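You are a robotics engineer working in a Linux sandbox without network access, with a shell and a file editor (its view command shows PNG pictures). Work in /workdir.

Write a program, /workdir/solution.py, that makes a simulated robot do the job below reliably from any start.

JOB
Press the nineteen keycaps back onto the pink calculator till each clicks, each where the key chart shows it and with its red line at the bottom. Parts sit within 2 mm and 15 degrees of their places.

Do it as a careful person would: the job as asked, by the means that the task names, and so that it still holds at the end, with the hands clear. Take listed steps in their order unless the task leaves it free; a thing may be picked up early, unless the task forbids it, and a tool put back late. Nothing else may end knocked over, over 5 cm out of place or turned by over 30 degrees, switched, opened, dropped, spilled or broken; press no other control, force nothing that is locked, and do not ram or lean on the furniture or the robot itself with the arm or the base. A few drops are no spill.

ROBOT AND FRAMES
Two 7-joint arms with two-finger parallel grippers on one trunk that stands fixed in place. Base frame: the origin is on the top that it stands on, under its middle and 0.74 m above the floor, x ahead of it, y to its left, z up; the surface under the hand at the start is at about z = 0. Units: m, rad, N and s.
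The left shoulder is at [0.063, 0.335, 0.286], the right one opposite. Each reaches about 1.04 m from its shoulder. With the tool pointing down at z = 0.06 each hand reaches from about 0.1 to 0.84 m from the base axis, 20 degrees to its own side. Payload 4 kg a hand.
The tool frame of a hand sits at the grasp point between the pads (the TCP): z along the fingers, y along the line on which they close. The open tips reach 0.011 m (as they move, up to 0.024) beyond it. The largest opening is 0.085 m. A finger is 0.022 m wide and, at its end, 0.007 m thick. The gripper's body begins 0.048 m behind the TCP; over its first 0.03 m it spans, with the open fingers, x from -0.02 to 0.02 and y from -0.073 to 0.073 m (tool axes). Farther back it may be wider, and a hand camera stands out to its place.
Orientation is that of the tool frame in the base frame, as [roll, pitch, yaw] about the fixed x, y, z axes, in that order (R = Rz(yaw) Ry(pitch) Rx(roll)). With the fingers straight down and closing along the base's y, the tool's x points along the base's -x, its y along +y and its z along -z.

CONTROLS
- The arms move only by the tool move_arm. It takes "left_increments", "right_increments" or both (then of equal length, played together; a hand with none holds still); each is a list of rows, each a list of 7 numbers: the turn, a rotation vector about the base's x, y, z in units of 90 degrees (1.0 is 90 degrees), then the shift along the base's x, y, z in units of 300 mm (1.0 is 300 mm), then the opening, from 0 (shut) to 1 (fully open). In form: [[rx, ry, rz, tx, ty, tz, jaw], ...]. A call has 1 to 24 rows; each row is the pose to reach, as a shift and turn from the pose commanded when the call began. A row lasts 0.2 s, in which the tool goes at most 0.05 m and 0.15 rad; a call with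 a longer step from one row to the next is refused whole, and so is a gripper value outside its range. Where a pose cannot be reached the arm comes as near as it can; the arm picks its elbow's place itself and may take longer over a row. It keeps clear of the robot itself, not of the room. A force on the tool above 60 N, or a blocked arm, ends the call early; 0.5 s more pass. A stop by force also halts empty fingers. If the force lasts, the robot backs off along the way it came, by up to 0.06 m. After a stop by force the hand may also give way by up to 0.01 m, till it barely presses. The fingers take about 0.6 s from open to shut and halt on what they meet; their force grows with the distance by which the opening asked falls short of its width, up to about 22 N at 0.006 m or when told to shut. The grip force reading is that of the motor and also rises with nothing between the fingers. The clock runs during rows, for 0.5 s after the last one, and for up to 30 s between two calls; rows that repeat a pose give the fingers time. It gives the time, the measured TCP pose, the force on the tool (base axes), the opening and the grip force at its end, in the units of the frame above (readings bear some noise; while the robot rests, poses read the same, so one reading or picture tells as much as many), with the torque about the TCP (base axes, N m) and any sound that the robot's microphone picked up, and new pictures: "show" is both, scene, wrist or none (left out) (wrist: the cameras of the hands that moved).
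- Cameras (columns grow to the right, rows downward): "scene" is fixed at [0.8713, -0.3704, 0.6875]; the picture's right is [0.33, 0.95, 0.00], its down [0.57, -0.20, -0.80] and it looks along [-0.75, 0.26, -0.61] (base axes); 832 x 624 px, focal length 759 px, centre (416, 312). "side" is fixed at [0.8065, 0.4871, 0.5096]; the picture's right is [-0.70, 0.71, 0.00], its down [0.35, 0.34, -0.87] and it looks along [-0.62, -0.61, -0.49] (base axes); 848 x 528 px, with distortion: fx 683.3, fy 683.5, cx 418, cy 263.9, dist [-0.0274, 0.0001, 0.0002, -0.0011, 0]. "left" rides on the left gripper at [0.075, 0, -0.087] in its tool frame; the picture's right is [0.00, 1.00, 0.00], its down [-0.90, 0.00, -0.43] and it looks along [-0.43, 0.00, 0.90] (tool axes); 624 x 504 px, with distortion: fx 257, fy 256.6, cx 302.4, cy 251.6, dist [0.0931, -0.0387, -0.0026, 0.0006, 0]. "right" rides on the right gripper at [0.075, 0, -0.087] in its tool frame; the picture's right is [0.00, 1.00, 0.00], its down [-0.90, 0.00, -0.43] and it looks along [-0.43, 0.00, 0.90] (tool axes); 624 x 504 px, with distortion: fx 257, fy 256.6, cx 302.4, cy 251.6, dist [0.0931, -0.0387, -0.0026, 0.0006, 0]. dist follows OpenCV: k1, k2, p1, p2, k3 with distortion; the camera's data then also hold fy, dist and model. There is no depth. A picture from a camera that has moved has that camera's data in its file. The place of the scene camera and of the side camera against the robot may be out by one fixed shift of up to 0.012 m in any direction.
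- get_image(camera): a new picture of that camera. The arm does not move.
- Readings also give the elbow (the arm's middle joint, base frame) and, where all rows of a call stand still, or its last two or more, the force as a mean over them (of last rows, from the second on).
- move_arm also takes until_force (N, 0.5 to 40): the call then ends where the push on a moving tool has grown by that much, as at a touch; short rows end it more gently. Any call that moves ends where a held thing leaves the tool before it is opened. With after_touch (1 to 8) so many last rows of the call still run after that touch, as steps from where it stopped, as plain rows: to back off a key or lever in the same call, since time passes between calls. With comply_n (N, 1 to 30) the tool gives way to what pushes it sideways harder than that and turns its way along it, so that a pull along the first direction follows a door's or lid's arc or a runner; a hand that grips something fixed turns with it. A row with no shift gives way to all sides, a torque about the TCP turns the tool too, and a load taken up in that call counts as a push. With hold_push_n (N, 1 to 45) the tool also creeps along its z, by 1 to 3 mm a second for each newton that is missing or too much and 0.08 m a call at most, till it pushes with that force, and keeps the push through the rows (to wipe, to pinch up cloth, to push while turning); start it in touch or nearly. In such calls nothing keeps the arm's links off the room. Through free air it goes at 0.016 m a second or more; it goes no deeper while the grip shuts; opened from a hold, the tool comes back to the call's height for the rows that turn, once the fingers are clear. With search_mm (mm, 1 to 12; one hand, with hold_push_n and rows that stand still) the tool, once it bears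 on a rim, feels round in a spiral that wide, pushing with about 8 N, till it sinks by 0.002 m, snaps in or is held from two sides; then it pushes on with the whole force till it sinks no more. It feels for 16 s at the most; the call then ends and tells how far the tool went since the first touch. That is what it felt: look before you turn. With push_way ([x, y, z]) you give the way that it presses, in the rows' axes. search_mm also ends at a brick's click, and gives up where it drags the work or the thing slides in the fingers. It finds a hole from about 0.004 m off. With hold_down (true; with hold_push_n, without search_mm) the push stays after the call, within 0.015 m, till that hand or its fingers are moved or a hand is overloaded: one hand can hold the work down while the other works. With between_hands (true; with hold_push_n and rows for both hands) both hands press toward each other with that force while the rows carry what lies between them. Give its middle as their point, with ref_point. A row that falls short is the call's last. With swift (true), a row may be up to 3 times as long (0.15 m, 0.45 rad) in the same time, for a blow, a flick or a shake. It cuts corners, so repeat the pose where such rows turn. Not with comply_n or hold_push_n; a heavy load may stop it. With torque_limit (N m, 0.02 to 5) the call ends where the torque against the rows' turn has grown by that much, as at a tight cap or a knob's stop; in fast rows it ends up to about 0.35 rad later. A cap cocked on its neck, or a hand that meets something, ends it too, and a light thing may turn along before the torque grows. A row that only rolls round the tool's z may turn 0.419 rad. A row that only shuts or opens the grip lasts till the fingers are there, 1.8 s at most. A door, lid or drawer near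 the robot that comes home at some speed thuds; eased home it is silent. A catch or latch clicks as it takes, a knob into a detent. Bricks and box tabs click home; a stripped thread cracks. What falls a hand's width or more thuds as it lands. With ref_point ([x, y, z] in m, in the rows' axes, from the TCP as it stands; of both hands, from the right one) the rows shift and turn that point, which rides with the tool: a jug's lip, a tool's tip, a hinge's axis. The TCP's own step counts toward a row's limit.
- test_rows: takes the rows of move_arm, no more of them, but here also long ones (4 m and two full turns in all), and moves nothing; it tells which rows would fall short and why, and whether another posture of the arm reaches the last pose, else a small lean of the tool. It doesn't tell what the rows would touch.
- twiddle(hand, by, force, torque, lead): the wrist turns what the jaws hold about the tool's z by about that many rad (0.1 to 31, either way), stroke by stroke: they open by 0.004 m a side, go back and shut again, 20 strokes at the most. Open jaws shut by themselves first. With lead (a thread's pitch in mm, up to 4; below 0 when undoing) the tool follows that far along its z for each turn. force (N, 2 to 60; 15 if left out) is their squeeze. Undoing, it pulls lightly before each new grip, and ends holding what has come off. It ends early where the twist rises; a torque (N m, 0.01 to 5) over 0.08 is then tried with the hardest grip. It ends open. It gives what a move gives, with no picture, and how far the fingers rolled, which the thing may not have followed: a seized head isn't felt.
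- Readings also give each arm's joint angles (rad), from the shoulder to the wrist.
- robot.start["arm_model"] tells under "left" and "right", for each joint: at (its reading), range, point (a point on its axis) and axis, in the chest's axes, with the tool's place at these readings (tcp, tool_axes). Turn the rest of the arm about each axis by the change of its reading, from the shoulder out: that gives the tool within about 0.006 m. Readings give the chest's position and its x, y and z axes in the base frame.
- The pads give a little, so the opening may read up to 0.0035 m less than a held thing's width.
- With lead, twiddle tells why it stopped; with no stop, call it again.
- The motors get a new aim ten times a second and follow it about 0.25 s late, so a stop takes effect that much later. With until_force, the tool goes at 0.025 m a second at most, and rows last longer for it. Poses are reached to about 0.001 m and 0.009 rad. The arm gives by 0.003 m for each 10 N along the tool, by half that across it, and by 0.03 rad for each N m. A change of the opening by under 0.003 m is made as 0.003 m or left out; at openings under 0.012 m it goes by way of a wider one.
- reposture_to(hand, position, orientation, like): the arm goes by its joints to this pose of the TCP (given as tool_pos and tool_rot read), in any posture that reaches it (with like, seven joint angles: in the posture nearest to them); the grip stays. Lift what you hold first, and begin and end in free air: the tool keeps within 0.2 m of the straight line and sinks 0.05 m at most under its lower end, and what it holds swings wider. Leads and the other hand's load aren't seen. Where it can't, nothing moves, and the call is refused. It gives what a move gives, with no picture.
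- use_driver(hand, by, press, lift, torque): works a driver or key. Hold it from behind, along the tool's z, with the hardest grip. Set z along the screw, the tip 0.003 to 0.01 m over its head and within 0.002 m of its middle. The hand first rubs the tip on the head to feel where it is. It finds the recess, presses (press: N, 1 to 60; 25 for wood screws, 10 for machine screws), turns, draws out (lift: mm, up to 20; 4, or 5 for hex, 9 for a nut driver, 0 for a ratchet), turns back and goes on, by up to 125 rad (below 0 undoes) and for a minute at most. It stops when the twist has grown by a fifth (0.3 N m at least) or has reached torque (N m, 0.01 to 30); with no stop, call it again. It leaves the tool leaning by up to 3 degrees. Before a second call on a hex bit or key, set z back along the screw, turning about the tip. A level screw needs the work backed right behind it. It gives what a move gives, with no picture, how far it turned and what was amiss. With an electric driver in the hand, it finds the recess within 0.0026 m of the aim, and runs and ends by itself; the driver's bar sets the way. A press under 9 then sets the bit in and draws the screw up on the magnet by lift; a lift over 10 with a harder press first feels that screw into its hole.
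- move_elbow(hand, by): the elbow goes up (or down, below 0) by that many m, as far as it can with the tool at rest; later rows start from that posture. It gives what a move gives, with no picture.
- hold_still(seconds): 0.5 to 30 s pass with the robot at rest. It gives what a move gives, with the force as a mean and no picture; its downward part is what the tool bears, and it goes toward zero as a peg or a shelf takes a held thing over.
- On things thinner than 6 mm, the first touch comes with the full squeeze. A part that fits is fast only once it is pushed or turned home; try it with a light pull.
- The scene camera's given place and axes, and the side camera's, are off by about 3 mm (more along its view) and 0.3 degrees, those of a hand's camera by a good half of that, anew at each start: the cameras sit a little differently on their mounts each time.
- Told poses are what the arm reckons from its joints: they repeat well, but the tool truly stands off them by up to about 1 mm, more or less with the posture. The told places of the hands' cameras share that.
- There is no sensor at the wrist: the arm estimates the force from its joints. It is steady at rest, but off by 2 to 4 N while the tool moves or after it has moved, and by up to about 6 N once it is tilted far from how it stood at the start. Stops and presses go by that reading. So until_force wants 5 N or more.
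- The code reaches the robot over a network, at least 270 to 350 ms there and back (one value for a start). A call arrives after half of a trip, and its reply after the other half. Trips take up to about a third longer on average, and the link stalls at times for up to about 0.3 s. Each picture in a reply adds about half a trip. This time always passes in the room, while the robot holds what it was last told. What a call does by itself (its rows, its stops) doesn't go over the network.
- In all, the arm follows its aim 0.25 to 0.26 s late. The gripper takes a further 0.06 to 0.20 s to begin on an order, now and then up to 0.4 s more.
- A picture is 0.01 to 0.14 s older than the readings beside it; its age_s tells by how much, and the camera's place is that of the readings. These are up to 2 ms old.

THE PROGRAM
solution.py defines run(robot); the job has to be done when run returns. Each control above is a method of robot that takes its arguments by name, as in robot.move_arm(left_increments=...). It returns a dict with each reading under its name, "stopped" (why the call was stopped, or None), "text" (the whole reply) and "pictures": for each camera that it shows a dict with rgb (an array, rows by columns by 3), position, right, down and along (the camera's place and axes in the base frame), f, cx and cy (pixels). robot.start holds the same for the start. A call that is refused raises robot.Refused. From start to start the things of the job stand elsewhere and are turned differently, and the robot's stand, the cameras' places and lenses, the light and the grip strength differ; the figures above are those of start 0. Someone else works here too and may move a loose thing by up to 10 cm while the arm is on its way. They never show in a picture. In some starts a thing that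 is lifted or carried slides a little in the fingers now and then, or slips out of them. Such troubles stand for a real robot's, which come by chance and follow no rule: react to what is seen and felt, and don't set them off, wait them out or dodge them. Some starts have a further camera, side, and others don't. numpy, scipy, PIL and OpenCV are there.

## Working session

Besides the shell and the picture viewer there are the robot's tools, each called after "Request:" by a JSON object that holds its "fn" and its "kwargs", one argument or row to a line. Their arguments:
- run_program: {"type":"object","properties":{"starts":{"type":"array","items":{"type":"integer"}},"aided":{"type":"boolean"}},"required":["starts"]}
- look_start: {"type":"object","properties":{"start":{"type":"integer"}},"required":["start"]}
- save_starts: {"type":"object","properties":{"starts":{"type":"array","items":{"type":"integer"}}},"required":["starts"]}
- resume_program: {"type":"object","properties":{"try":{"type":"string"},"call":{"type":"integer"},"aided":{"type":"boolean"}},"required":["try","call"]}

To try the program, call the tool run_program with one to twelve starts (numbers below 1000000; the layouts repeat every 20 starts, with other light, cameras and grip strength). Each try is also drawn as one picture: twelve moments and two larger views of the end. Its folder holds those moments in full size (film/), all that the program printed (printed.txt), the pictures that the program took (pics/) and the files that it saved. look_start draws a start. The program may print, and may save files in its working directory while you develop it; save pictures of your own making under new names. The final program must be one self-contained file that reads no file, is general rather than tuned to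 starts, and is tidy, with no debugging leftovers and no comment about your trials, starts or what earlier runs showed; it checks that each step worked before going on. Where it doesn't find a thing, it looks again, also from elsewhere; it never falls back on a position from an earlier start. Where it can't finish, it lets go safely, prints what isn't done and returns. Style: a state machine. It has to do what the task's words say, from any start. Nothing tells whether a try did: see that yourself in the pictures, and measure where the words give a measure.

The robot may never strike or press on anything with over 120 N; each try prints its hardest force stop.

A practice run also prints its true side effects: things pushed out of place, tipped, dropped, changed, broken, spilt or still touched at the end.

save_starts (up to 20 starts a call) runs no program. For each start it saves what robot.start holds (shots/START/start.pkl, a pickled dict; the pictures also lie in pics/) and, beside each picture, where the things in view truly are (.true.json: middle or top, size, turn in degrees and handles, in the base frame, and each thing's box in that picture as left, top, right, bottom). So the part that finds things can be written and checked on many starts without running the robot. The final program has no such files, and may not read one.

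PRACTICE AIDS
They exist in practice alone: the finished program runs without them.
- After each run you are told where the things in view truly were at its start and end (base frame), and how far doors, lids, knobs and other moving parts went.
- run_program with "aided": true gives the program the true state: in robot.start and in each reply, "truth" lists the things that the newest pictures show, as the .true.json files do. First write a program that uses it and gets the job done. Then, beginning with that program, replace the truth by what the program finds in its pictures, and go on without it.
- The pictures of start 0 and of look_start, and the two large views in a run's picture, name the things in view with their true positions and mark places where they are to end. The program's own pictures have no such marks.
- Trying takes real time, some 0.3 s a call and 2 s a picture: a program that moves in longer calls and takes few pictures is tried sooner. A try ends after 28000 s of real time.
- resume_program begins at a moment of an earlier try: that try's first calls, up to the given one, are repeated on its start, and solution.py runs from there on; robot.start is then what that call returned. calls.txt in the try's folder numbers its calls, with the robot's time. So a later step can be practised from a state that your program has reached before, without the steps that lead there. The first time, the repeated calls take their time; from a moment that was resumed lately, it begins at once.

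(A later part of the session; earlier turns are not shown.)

View /workdir/runs/017_start23/film.png

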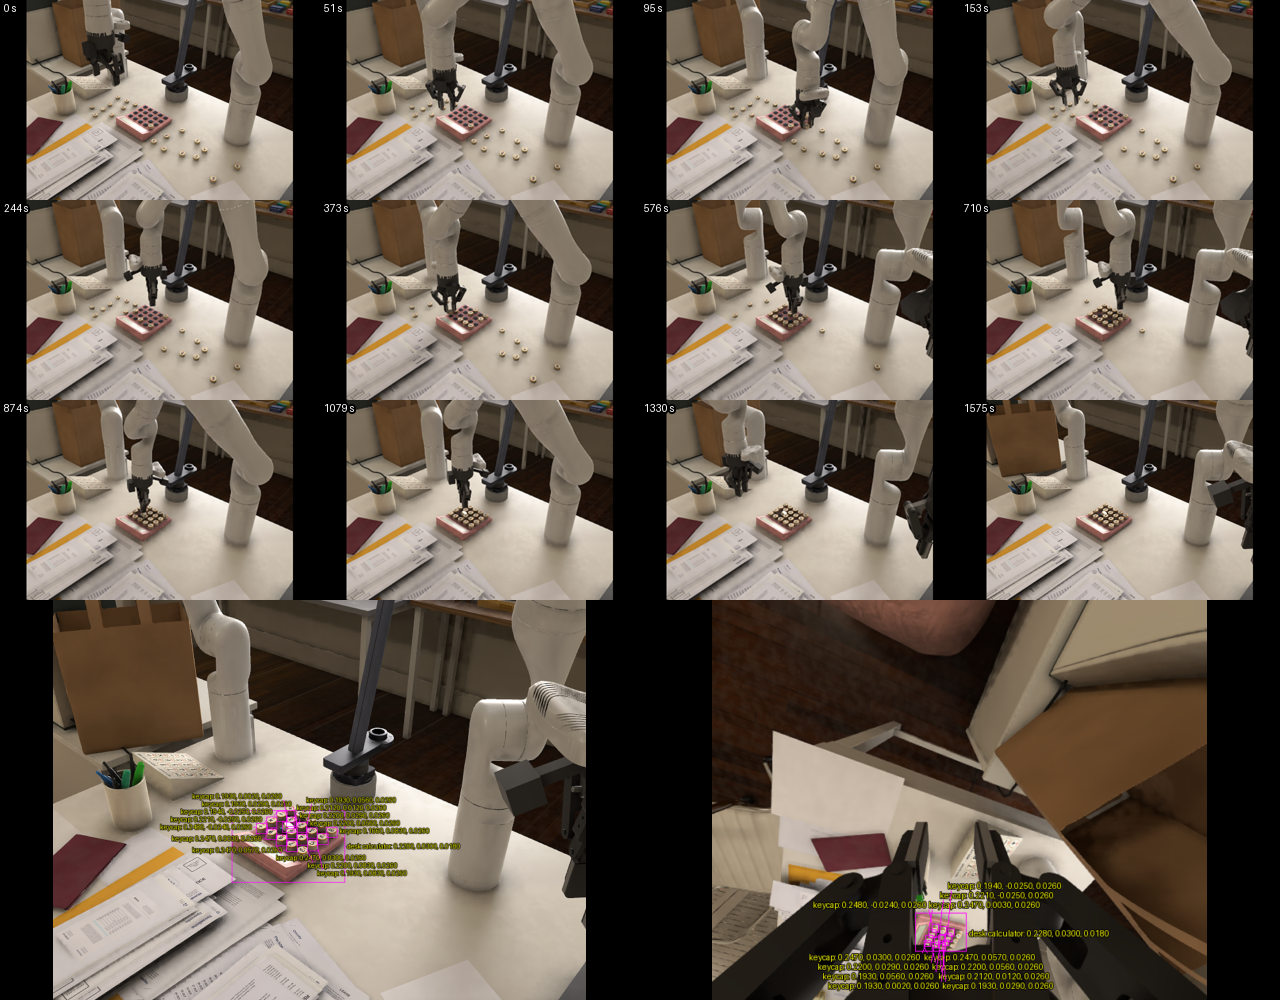

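```bash
cd /workdir && wc -l src/*.py && cat src/10_head.py && cat src/40_arms.py
```

```text
   70 src/10_head.py
  324 src/20_vision.py
  181 src/30_board.py
  141 src/35_stray.py
  172 src/40_arms.py
  151 src/50_table.py
  185 src/60_plan.py
  489 src/70_job.py
 1713 total
"""Puts the nineteen keycaps back on the pink calculator, as the key chart shows them.

The hand cameras read the key chart, find the caps and the keyboard and map what stands in the
way. A state machine then takes one cap at a time: look, grip by the top edge, carry, line up
over the stem, let go just above the neighbouring caps, press home with shut fingers, check.
"""
from collections import Counter
from dataclasses import dataclass, replace
from itertools import islice, product

import cv2
import numpy as np
from scipy.optimize import least_squares, linear_sum_assignment
from scipy.spatial import cKDTree
from scipy.spatial.transform import Rotation

# The keys (m).
ROWS, COLS = 4, 5
KEYS = ROWS * COLS
CAP_RADIUS, CAP_HEIGHT = 0.010, 0.011
RIM_RADIUS = 0.0095            # the gold rim of a cap's face
LINE_DROP = 0.0054             # the red line below the middle of the face
KEY_PITCH = 0.027
DECK_Z = 0.014                 # the calculator's top between its keys
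HOUSING_Z = 0.020              # the top of a key's housing
STEM_Z = 0.023                 # the middle of a stem
RESTING_Z = 0.0321             # the face of a cap that rests on its stem
SEATED_Z = 0.031               # the face of a cap that is home

# The calculator's body, from the middle of its keys (m).
BOARD_FRONT, BOARD_BACK, BOARD_SIDE = -0.059, 0.102, 0.075
DISPLAY_FRONT, DISPLAY_Z = 0.058, 0.036

# The chart (m).
CHART_PITCH = 0.030
CHART_SCALE = 1.57             # its print against that of the caps

UP = np.array([0.0, 0.0, 1.0])


def wrap(angle):
    return (angle + np.pi) % (2 * np.pi) - np.pi


def unit(vectors):
    return vectors / (np.linalg.norm(vectors, axis=-1, keepdims=True) + 1e-12)


def heading(angle):
    return np.array([np.cos(angle), np.sin(angle), 0.0])


def spin(angle):
    c, s = np.cos(angle), np.sin(angle)
    return np.array([[c, -s, 0.0], [s, c, 0.0], [0.0, 0.0, 1.0]])


def at_height(point, z):
    return np.array([point[0], point[1], z])


def ring(middle, radius, count=12):
    return [middle + radius * heading(angle) for angle in np.linspace(0, 2 * np.pi, count, endpoint=False)]


def gap(a, b):
    """Distance between two places as seen from above."""
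    return float(np.hypot(a[0] - b[0], a[1] - b[1]))


# ---------------------------------------------------------------------------------------------
# The arms
# ---------------------------------------------------------------------------------------------

FULL_OPENING = 0.085
TIP_REACH = 0.0243             # the finger tips beyond the TCP, when nearly shut
WRIST_BACK = 0.3338            # the wrist's centre behind the finger tips
WRIST_RANGE = (0.258, 0.715)   # its distance from the shoulder
CAMERA = np.array([0.075, 0.0, -0.111])     # the hand's camera from the finger tips, in tool axes
ELBOW_UP = (0.36, 0.0, 1.3, 0.0, 1.48)      # the five middle joints in the posture that all plans assume
ROW_SHIFT, ROW_TURN, CALL_ROWS = 0.045, 0.14, 20


@dataclass
class Pose:
    """Fingers down: the point between their tips, their turn, and their lean about the closing line.

    At yaw 0 the camera is on the robot's side; a lean above 0 raises the camera.
    """
    tip: np.ndarray
    yaw: float
    lean: float = 0.0

    @property
    def axes(self):
        c, s = np.cos(self.lean), np.sin(self.lean)
        return spin(self.yaw) @ np.array([[-c, 0, -s], [0, 1, 0], [s, 0, -c]])

    @property
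    def tcp(self):
        return self.tip - TIP_REACH * self.axes[:, 2]

    def shifted(self, shift):
        return Pose(self.tip + shift, self.yaw, self.lean)

    def at(self, z):
        return Pose(at_height(self.tip, z), self.yaw, self.lean)


class Dropped(Exception):
    """The held cap has left the fingers."""


class Arm:
    """One arm, moved by absolute poses."""

    def __init__(self, robot, name):
        self.robot, self.name = robot, name
        self.reply = robot.start
        model = robot.start["arm_model"][name]
        self.shoulder = np.array(robot.start["chest position"]) + model["point"][1] @ np.array(robot.start["chest axes"])
        self.side = np.sign(self.shoulder[1])
        self.mount = np.zeros(6)
        self.jaw = self.opening
        self.aim = self.tool
        self.barred = []            # poses that proved out of reach
        self.holding = False
        self.clicked = False        # whether a click was heard since this was last cleared

    @property
    def tool(self):
        """The measured place and axes of the TCP."""
        return (np.array(self.reply[f"{self.name}_tool_pos"]),
                Rotation.from_euler("xyz", self.reply[f"{self.name}_tool_rot"]).as_matrix())

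    @property
    def pose(self):
        place, axes = self.tool
        return Pose(place + TIP_REACH * axes[:, 2], np.arctan2(-axes[0, 1], axes[1, 1]), np.arctan2(axes[2, 0], -axes[2, 2]))

    @property
    def opening(self):
        return self.reply[f"{self.name}_opening"]

    @property
    def view(self):
        return View(self.reply["pictures"][self.name], self.mount)

    def polar(self, pose):
        """A pose as seen from the shoulder: distance, bearing, height, the wrist's twist, lean."""
        x, y, _ = pose.tip - self.shoulder
        bearing = np.arctan2(y, x)
        return np.array([np.hypot(x, y), bearing, pose.tip[2], (pose.yaw - bearing) % (2 * np.pi), pose.lean])

    def reaches(self, pose):
        wrist = pose.tip - WRIST_BACK * pose.axes[:, 2] - self.shoulder
        twist = (pose.yaw - np.arctan2(wrist[1], wrist[0])) % (2 * np.pi)
        return (WRIST_RANGE[0] < np.linalg.norm(wrist) < WRIST_RANGE[1] and np.hypot(*wrist[:2]) > 0.2
                and abs(twist - np.pi) < np.pi - 0.5 and not any(
                    gap(pose.tip, other.tip) < 0.02 and pose.tip[2] < other.tip[2] + 0.02
                    and abs(wrap(pose.yaw - other.yaw)) < 0.4 and abs(pose.lean - other.lean) < 0.05 for other in self.barred))

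    def rest(self, outwards):
        """A pose up and aside, out of the other arm's way."""
        bearing = outwards * self.side
        return Pose(at_height(self.shoulder + 0.42 * heading(bearing), 0.33), bearing + np.clip(self.polar(self.pose)[3], 1.0, 5.2))

    def sweep(self, start, end, fine=1):
        """Poses a row apart along an arc round the shoulder, on which the wrist stays in its range."""
        a, b = self.polar(start), self.polar(end)
        change = b - a
        shift = np.linalg.norm([change[0], change[1] * max(a[0], b[0]), change[2]]) + TIP_REACH * abs(change[4])
        count = int(fine * max(shift / ROW_SHIFT, np.hypot(change[1] + change[3], change[4]) / ROW_TURN)) + 1
        return [Pose(at_height(self.shoulder + distance * heading(bearing), z), twist + bearing, lean)
                for distance, bearing, z, twist, lean in np.linspace(a, b, count + 1)[1:]]

    def path(self, stops, start=None):
        poses = []
        for stop in stops:
            poses += self.sweep(poses[-1] if poses else start or self.pose, stop)
        return poses

    def rows(self, poses):
        place, axes = self.aim
        rows, last = [], np.zeros(3)
        for pose in poses:
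            turn = Rotation.from_matrix(pose.axes @ axes.T).as_rotvec()
            last = min((turn + 2 * np.pi * k * unit(turn) for k in (0, -1, 1)), key=lambda same: np.linalg.norm(same - last))
            rows.append(np.r_[last / (np.pi / 2), (pose.tcp - place) / 0.3, min(self.jaw / FULL_OPENING, 1.0)].tolist())
        first = np.array(rows[0][:6])
        steps = int(max(np.linalg.norm(first[:3]) * np.pi / 2 / ROW_TURN, np.linalg.norm(first[3:]) * 0.3 / ROW_SHIFT) / 1.05) + 1
        lead_in = [[*(first * k / steps).tolist(), rows[0][6]] for k in range(1, min(steps, 4))]
        return {f"{self.name}_increments": lead_in + rows}

    def can_play(self, poses):
        stride = len(poses) // CALL_ROWS + 1
        return "every row is in reach" in self.robot.test_rows(**self.rows(poses[::-stride][::-1]))["text"]

    def play(self, poses, look=False, **options):
        """Plays poses as rows; tells whether they ran to their end."""
        for first in range(0, len(poses), CALL_ROWS):
            part = poses[first:first + CALL_ROWS]
            if look and first + CALL_ROWS >= len(poses):
                part, options = part + part[-1:], {**options, "show": "wrist"}
            self.reply = self.robot.move_arm(**self.rows(part), **options)
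            text = self.reply["text"]
            stopped = self.reply["stopped"] or "out of reach" in text
            self.aim = self.tool if stopped else (part[-1].tcp, part[-1].axes)
            self.clicked |= "snap" in text
            if self.holding and (self.opening < CAP_HEIGHT / 2 or "left the tool" in text):
                self.holding = False
                raise Dropped
            if stopped:
                return False
        return True

    def settle(self):
        """In free air: takes the measured pose for the commanded one where the arm has fallen short of it."""
        (place, axes), (aim_place, aim_axes) = self.tool, self.aim
        if np.linalg.norm(place - aim_place) > 0.003 or Rotation.from_matrix(axes @ aim_axes.T).magnitude() > 0.03:
            DEBUG(None, "settle", ((place - aim_place) * 1e3).round(1), round(Rotation.from_matrix(axes @ aim_axes.T).magnitude(), 3))
            self.aim = self.tool

    def move(self, *stops, jaw=None, look=False, **options):
        self.jaw = self.jaw if jaw is None else jaw
        return self.play(self.path(stops), look, **options)

    def reposture(self, pose):
        """Goes to a pose by the joints, into the usual posture; tells whether that could be done."""
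        _, bearing, _, twist, _ = self.polar(pose)
        try:
            self.reply = self.robot.reposture_to(
                hand=self.name, position=pose.tcp.tolist(), orientation=Rotation.from_matrix(pose.axes).as_euler("xyz").tolist(),
                like=[float(-self.side * bearing), *ELBOW_UP, float(self.side * (np.pi - twist))])
        except self.robot.Refused:
            return False
        self.aim, self.barred = (pose.tcp, pose.axes), []
        DEBUG(None, "reposture", self.name, np.round(self.reply[f"{self.name}_joint angles"], 2), ((self.pose.tip - pose.tip) * 1e3).round(1))
        self.settle()
        return not self.reply["stopped"]
```

```bash
cd /workdir && cat src/50_table.py && cat src/60_plan.py
```

```text
# ---------------------------------------------------------------------------------------------
# What is known of the table, and the room that a hand needs on it
# ---------------------------------------------------------------------------------------------

PICK_JAW, RELEASE_JAW = 0.030, 0.026
PAD_HALF_WIDTH = 0.011


def marked(points, margin):
    """Obstacles are rows of x, y, z and the distance to keep from that point."""
    points = np.reshape(points, (-1, 3))
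    return np.c_[points, np.full(len(points), margin)]


def patch(origin, along, across, step):
    """Points on a rectangle, given by a corner and its two sides."""
    a, b = (np.linspace(0, 1, int(np.linalg.norm(side) / step) + 2) for side in (along, across))
    return origin + a[:, None, None] * along + b[None, :, None] * across


def robot_body(arms):
    """The feet of the arms, and the mast between them with its bracket."""
    feet = [ring(at_height(arm.shoulder, z), 0.047) for arm in arms for z in (0.03, 0.1, 0.2, 0.3)]
    mast = [ring(np.array([x, 0.0, z]), radius) for x, z, radius in (
        (0.0, 0.04, 0.048), (0.0, 0.1, 0.04), (-0.02, 0.15, 0.018), (-0.04, 0.2, 0.018), (-0.07, 0.3, 0.018))]
    bracket = patch(np.array([0.01, -0.026, 0.1]), np.array([0.06, 0, 0]), np.array([0, 0.052, 0]), 0.015)
    return np.vstack([marked(feet, 0.015), marked(mast, 0.004), marked(bracket, -0.0002)])


def clearance(pose, obstacles, jaw=PICK_JAW):
    """The room to spare round the hand at this pose, and on its way there along the fingers."""
    half = jaw / 2
    rear, front, side, foot = np.array([                 # towards the camera, sideways, above the tips
        (-0.011, 0.011, half + 0.0075, 0.0),             # pads
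        (-0.014, 0.014, half + 0.016, 0.020),            # fingers
        (-0.020, 0.020, half + 0.034, 0.037),
        (-0.020, 0.020, 0.068, 0.060),
        (-0.040, 0.040, 0.045, 0.085),                   # body
        (0.000, 0.100, 0.025, 0.088),                    # camera
        (-0.048, 0.098, 0.048, 0.150)]).T[:, :, None]    # wrist
    x, y, z = ((obstacles[:, :3] - pose.tip) @ pose.axes).T
    outside = np.maximum([np.maximum(rear - x, x - front), np.abs(y) - side, foot + z], 0.0)
    return float((np.linalg.norm(outside, axis=0).min(0) - obstacles[:, 3]).min(initial=1.0))


def in_sight(pose, target, obstacles):
    """Whether nothing tall stands between the hand's camera and the target."""
    line = pose.tip + pose.axes @ CAMERA - target
    offsets = obstacles[obstacles[:, 2] > 0.045, :3] - target
    feet = (offsets @ line / (line @ line)).clip(0, 1)[:, None] * line
    return np.linalg.norm(offsets - feet, axis=1).min(initial=1.0) > 0.016


class Table:
    """What the pictures have shown so far."""

    def __init__(self, arms):
        self.chart = None
        self.board = None
        self.mounted = set()        # keys whose cap is home
        self.loose = []             # caps that lie face up on the table
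        self.strays = []            # caps that lie in some other way
        self.spots = []             # places where caps have lain, so where the table is bare and level
        self.standing = np.zeros((0, 3))
        self.robot = robot_body(arms)

    def tall(self, but=None):
        """The obstacles that a travelling hand may meet."""
        parts = [self.robot, marked(self.standing, 0.007), marked(self.standing * [1, 1, 0.4], 0.003),
                 marked([stray.middle for stray in self.strays if stray is not but], CAP_RADIUS + 0.003)]
        if self.chart:
            up, left, _ = self.chart.axes
            corner = self.chart.origin - 0.056 * up - 0.080 * left
            parts.append(marked(patch(corner, 0.146 * up, 0.160 * left, 0.008), 0.004))
        return np.vstack(parts)

    def over_keys(self, but=None):
        """The obstacles for a hand that sets a cap on its stem."""
        faces = [ring(place, CAP_RADIUS + 0.0012) for place in self.board.keys(SEATED_Z)[list(self.mounted)]]
        return np.vstack([self.tall(but), marked(faces, 0.0002)])

    def obstacles(self, but=None):
        """All obstacles but one cap."""
        along, across = spin(self.board.yaw).T[:2]
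        corner = self.board.middle - BOARD_SIDE * across + HOUSING_Z * UP
        deck = patch(corner + BOARD_FRONT * along, (DISPLAY_FRONT - BOARD_FRONT) * along, 2 * BOARD_SIDE * across, 0.008)
        display = patch(corner + DISPLAY_FRONT * along, (BOARD_BACK - DISPLAY_FRONT) * along + (DISPLAY_Z - HOUSING_Z) * UP,
                        2 * BOARD_SIDE * across, 0.008)
        caps = [at_height(cap.place, CAP_RADIUS) for cap in self.loose if cap is not but]
        return np.vstack([self.over_keys(but), marked(deck, 0.002), marked(display, 0.002),
                          marked(self.board.keys(STEM_Z), 0.003), marked(caps, CAP_RADIUS + 0.0015)])

    def note_board(self, view):
        sighting = find_board(view, self.chart, self.board)
        if sighting:
            if self.board is None:
                self.mounted = {key for key, cap in sighting.caps.items() if sighting.board.bears(cap, key)}
            self.board = sighting.board
            self.mounted -= set(sighting.stems)
            margin = np.where(self.standing[:, 2] < DISPLAY_Z + 0.015, 0.015, -0.005)
            self.standing = self.standing[~self.board.covers(self.standing, margin)]
        return sighting

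    def lying(self, view):
        """The caps that the view shows face up on the table."""
        return [cap for cap in find_caps(view, self.chart, CAP_HEIGHT)
                if abs(rim_height(view, cap.place) - CAP_HEIGHT) < 0.06 * view.position[2]
                and not self.board.covers(view.on_level(view.pixels(cap.place), SEATED_Z)[0], -0.008)]

    def seated(self, view):
        """The caps that the view shows plainly where they were pressed home."""
        return [cap for cap in find_caps(view, self.chart, SEATED_Z)
                if cap.key in self.mounted and cap.fit > 0.88 and self.board.bears(cap, cap.key)]

    def strays_in(self, views):
        """The caps in the views that neither lie face up on the table nor are home."""
        caps = sorted((cap for view in views for cap in self.lying(view) + self.seated(view)), key=lambda cap: -cap.detail)
        faces = [cap.place for i, cap in enumerate(caps) if all(gap(cap.place, other.place) > 0.01 for other in caps[:i])]
        return [stray for stray in find_strays([Clues(view, self.board, faces) for view in views], self.board, self.mounted)
                if stray.normal[2] < 0.85 or all(np.linalg.norm(stray.middle - cap.middle) > 0.007 for cap in self.loose)]

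    def note_caps(self, view):
        for cap in self.lying(view):
            itself = (np.linalg.norm(self.standing[:, :2] - cap.place[:2], axis=1) < 0.026) & (self.standing[:, 2] < 0.04)
            self.standing = self.standing[~itself]
            there = [old for old in self.loose if gap(old.place, cap.place) < 0.014]
            if there and there[0].detail > 1.15 * cap.detail and gap(there[0].place, cap.place) < 0.006:
                continue
            self.loose = [old for old in self.loose if gap(old.place, cap.place) >= 0.014
                          and not (old.key == cap.key and old.sure and cap.sure)] + [cap]
            if all(gap(spot, cap.place) > 0.015 for spot in self.spots):
                self.spots.append(at_height(cap.place, 0.0))

    def forget(self, cap):
        self.loose = [other for other in self.loose if other is not cap]
        self.strays = [other for other in self.strays if other is not cap]

    def complete(self):
        """Whether each cap is known to be somewhere."""
        return len({cap.key for cap in self.loose if cap.sure} | self.mounted) + len(self.strays) >= KEYS

    def wanted(self):
        """The loose caps paired with the bare keys that they are most like."""
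        keys = [key for key in range(KEYS) if key not in self.mounted]
        if not self.loose or not keys:
            return []
        caps, columns = linear_sum_assignment([cap.fits[keys] for cap in self.loose], maximize=True)
        pairs = [(self.loose[i], self.loose[i].key if self.loose[i].sure else keys[j]) for i, j in zip(caps, columns)]
        return [(cap, key) for cap, key in pairs if key in keys]


# ---------------------------------------------------------------------------------------------
# Planning
# ---------------------------------------------------------------------------------------------

CRUISE_Z = 0.048               # at this height the tips and a held cap pass over the calculator
STRAY_Z = 0.066                # the same for a cap that is held in any way
SURVEY_Z = 0.25
YAWS = np.linspace(-np.pi, np.pi, 24, endpoint=False)
LEANS = np.array([-0.5, -0.25, 0.0, 0.25, 0.5, 0.7, 0.9])

# How far the tips reach down a cap, and the height of its face when they let it go on the stem.
# The shallow grip keeps the tips above neighbours that leave no room for a finger.
DEEP, SHALLOW = (0.0075, RESTING_Z + 0.0017), (0.0035, SEATED_Z + 0.004)


@dataclass
class Grip:
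    """A way to hold a cap."""
    arm: Arm
    cap: "Cap | Stray"
    key: int                    # None for a stray
    pose: Pose
    release: float = None       # the face's height on the stem; None for a grip that is of no use there

    @property
    def cruise(self):
        return STRAY_Z if self.key is None else CRUISE_Z

    def carried_to(self, place, yaw):
        """The hand's pose that brings the cap's face to this place and turn."""
        turn = yaw - self.cap.yaw
        return Pose(place + spin(turn) @ (self.pose.tip - self.cap.place), self.pose.yaw + turn, self.pose.lean)

    def on_stem(self, board):
        return self.carried_to(board.keys(self.release)[self.key], board.yaw)


def boxed_in(key):
    """Whether a key is one of the few that, left to the last, leave all others room for a deep grip."""
    return all(index % 2 for index in divmod(key, COLS))


def lifted(pose, z=CRUISE_Z):
    """The pose drawn back along the fingers, or as nearly so as leads it up steeply, to this height."""
    back = -Pose(pose.tip, pose.yaw, np.clip(pose.lean, -0.5, 0.5)).axes[:, 2]
    return pose.shifted((z - pose.tip[2]) / back[2] * back)


def workable(arm, pose):
    return arm.reaches(pose) and arm.reaches(lifted(pose))


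def nearby(obstacles, point):
    return obstacles[np.linalg.norm(obstacles[:, :2] - point[:2], axis=1) < 0.3]


def effort(arm, pose):
    """A cost for the wrist's turn and bend, and for the hand's way to a pose."""
    now, twist = arm.pose, arm.polar(pose)[3]
    return 0.25 * abs(twist - arm.polar(now)[3]) + pose.lean * np.cos(twist) + 3.0 * gap(pose.tip, now.tip)


def direct_grips(table, arm, cap, key):
    """Upright grips, with their costs, from which this arm brings the cap to its stem."""
    board = table.board
    obstacles, over_keys = nearby(table.obstacles(but=cap), cap.place), nearby(table.over_keys(), board.middle)
    tall = nearby(table.tall(), board.middle)
    for yaw in YAWS:
        for penalty, (depth, release) in ((0.0, DEEP), (1.8, SHALLOW)):
            grip = Grip(arm, cap, key, Pose(cap.place - depth * UP, yaw), release)
            goal = grip.on_stem(board)
            if workable(arm, grip.pose) and workable(arm, goal) and (play := clearance(goal, over_keys, RELEASE_JAW)) > 0:
                room = min(clearance(grip.pose, obstacles), clearance(goal, tall, RELEASE_JAW))
                keys_in_view = min((board.middle - goal.tip) @ goal.axes[:, 0], 0.0)
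                if room > 0:
                    yield (effort(arm, grip.pose) + penalty - 150 * min(room, 0.008) - 600 * min(play, 0.002)
                           - 10 * keys_in_view), grip
                    break


def righted(grip, leans):
    """How near to lying face up the cap comes if it is set down at each of these leans: 0 to 1."""
    normal = grip.pose.axes.T @ grip.cap.normal
    upward = np.sin(leans) * normal[0] - np.cos(leans) * normal[2]
    return np.interp(upward, [-1.0, -0.5, -0.25, 0.0, 0.5, 0.75, 1.0], [0.0, 0.05, 0.42, 0.5, 0.5, 0.92, 1.0])


def first_touch(cap, axes):
    """How far past a cap's middle the finger tips come level with its top, and with its widest part."""
    _, square, along = np.abs(cap.normal @ axes)
    top = -half_height(cap.normal @ axes)
    return top, top + 0.001 if square > 0.7 else -CAP_HEIGHT / 2 * along


def relay_grips(table, arm, cap, key=None):
    """Grips, with their costs, that serve to bring a cap to a better place or the right way up."""
    obstacles = nearby(table.obstacles(but=cap), cap.middle)
    below = half_height(cap.normal) - 0.002
    for lean, yaw in product(LEANS, YAWS):
        axes = Pose(cap.middle, yaw, lean).axes
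        square = min(abs(axes[:, 1] @ cap.normal), 1.0)
        misfit = square * np.sqrt(1 - square ** 2)
        if misfit > 0.25 or not workable(arm, Pose(cap.middle, yaw, lean)):
            continue
        top, widest = first_touch(cap, axes)
        for aside in (0.0, 0.004, -0.004, 0.0075, -0.0075):
            deepest = min((below + aside * np.sin(lean) - PAD_HALF_WIDTH * abs(np.sin(lean))) / np.cos(lean), 0.004)
            for ahead in np.arange(deepest, top + 0.001, -0.001):
                grip = Grip(arm, cap, key, Pose(cap.middle + axes @ [aside, 0.0, ahead], yaw, lean))
                if (room := clearance(grip.pose, obstacles)) > 0:
                    weakness = np.interp(ahead - widest, [-0.006, 0.0, 0.002, 0.005], [16.0, 8.0, 2.0, 0.0])
                    yield (effort(arm, grip.pose) - 200 * min(room, 0.012) + weakness + 5e4 * aside ** 2
                           + 2 * abs(lean) + 8 * misfit - 12 * righted(grip, LEANS).max()), grip
                    break


def accessible(table, arms, key):
    """Whether a hand can come down on the stem of this key at all."""
    depth, release = SHALLOW
    tip, obstacles = table.board.keys(release - depth)[key], nearby(table.over_keys(), table.board.middle)
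    return any(workable(arm, Pose(tip, yaw)) and clearance(Pose(tip, yaw), obstacles, RELEASE_JAW) > 0
               for arm in arms for yaw in YAWS)


def free_spots(table, start, room):
    """The spots with so much room round them, those on the way from start to the keyboard first."""
    obstacles = table.obstacles()
    spots = [spot for spot in table.spots
             if (np.linalg.norm(obstacles[:, :2] - spot[:2], axis=1) - obstacles[:, 3]).min() > room]
    return sorted(spots, key=lambda spot: gap(spot, start) + gap(spot, table.board.middle))


def stopovers(table, arms, grip):
    """Poses that set a held cap down, first those after which it can be gripped for its stem."""
    obstacles, others = table.obstacles(), []
    for spot in free_spots(table, grip.arm.pose.tip, 0.022):
        for turn in sorted(YAWS[::2], key=abs):
            cap = replace(grip.cap, place=at_height(spot, CAP_HEIGHT), yaw=grip.cap.yaw + turn)
            pose = grip.carried_to(cap.place, cap.yaw)
            if workable(grip.arm, pose) and clearance(pose, nearby(obstacles, spot)) > 0.004:
                if any(any(direct_grips(table, arm, cap, grip.key)) for arm in arms):
                    yield pose
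                    break
                others.append(pose)
    yield from others


def rightings(table, grip):
    """Poses that set a stray cap down, first those that bring it nearest to lying face up."""
    arm, obstacles, options = grip.arm, table.obstacles(), []
    for spot in free_spots(table, arm.pose.tip, 0.022)[:12]:
        around = nearby(obstacles, spot)
        for (lean, worth), yaw in product(zip(LEANS, righted(grip, LEANS)), YAWS[::2]):
            turn = Pose(spot, yaw, lean).axes @ grip.pose.axes.T
            tip = at_height(spot, half_height(turn @ grip.cap.normal)) + turn @ (grip.pose.tip - grip.cap.middle)
            pose = Pose(at_height(tip, max(tip[2], 0.0007 + PAD_HALF_WIDTH * abs(np.sin(lean)))), yaw, lean)
            if workable(arm, pose) and (room := clearance(pose, around)) > 0.004:
                options.append((effort(arm, pose) - 100 * min(room, 0.015) + abs(lean) - 20 * worth, pose))
    return [pose for _, pose in sorted(options, key=lambda option: option[0])]


def viewpoints(table, arm, target, height, past):
    """Poses, with their costs, that show the target clear of the fingers; these stand so far past it."""
    tall = nearby(table.tall(), target)
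    for rise, aside in [(rise, aside) for rise in (0.0, 0.05, 0.11) for aside in (0.0, -0.07, 0.07)]:
        for yaw in YAWS:
            pose = Pose(at_height(target + spin(yaw) @ [past, aside, 0.0], height + rise), yaw)
            if arm.reaches(pose) and clearance(pose, tall) > 0.012 and in_sight(pose, target, tall):
                yield effort(arm, pose) + 25 * rise + 12 * abs(aside), pose


def route(table, arm, goal):
    """The lowest way to a pose that keeps well clear of what stands on the table."""
    start, tall = arm.pose, table.tall()
    ways = []
    for height in (CRUISE_Z, 0.08, 0.12, 0.16, 0.2, SURVEY_Z):
        a, b = (pose.at(max(pose.tip[2], height)) for pose in (start, goal))
        room = min(clearance(pose, tall) for pose in [a, *arm.sweep(a, b, fine=3)])
        stops = [pose for pose, near in ((a, start), (b, goal)) if pose.tip[2] > near.tip[2] + 0.003] + [goal]
        ways.append((min(room, 0.015) - 0.03 * height, stops))
        if room > 0.015:
            break
    return arm.path(max(ways, key=lambda way: way[0])[1])
```

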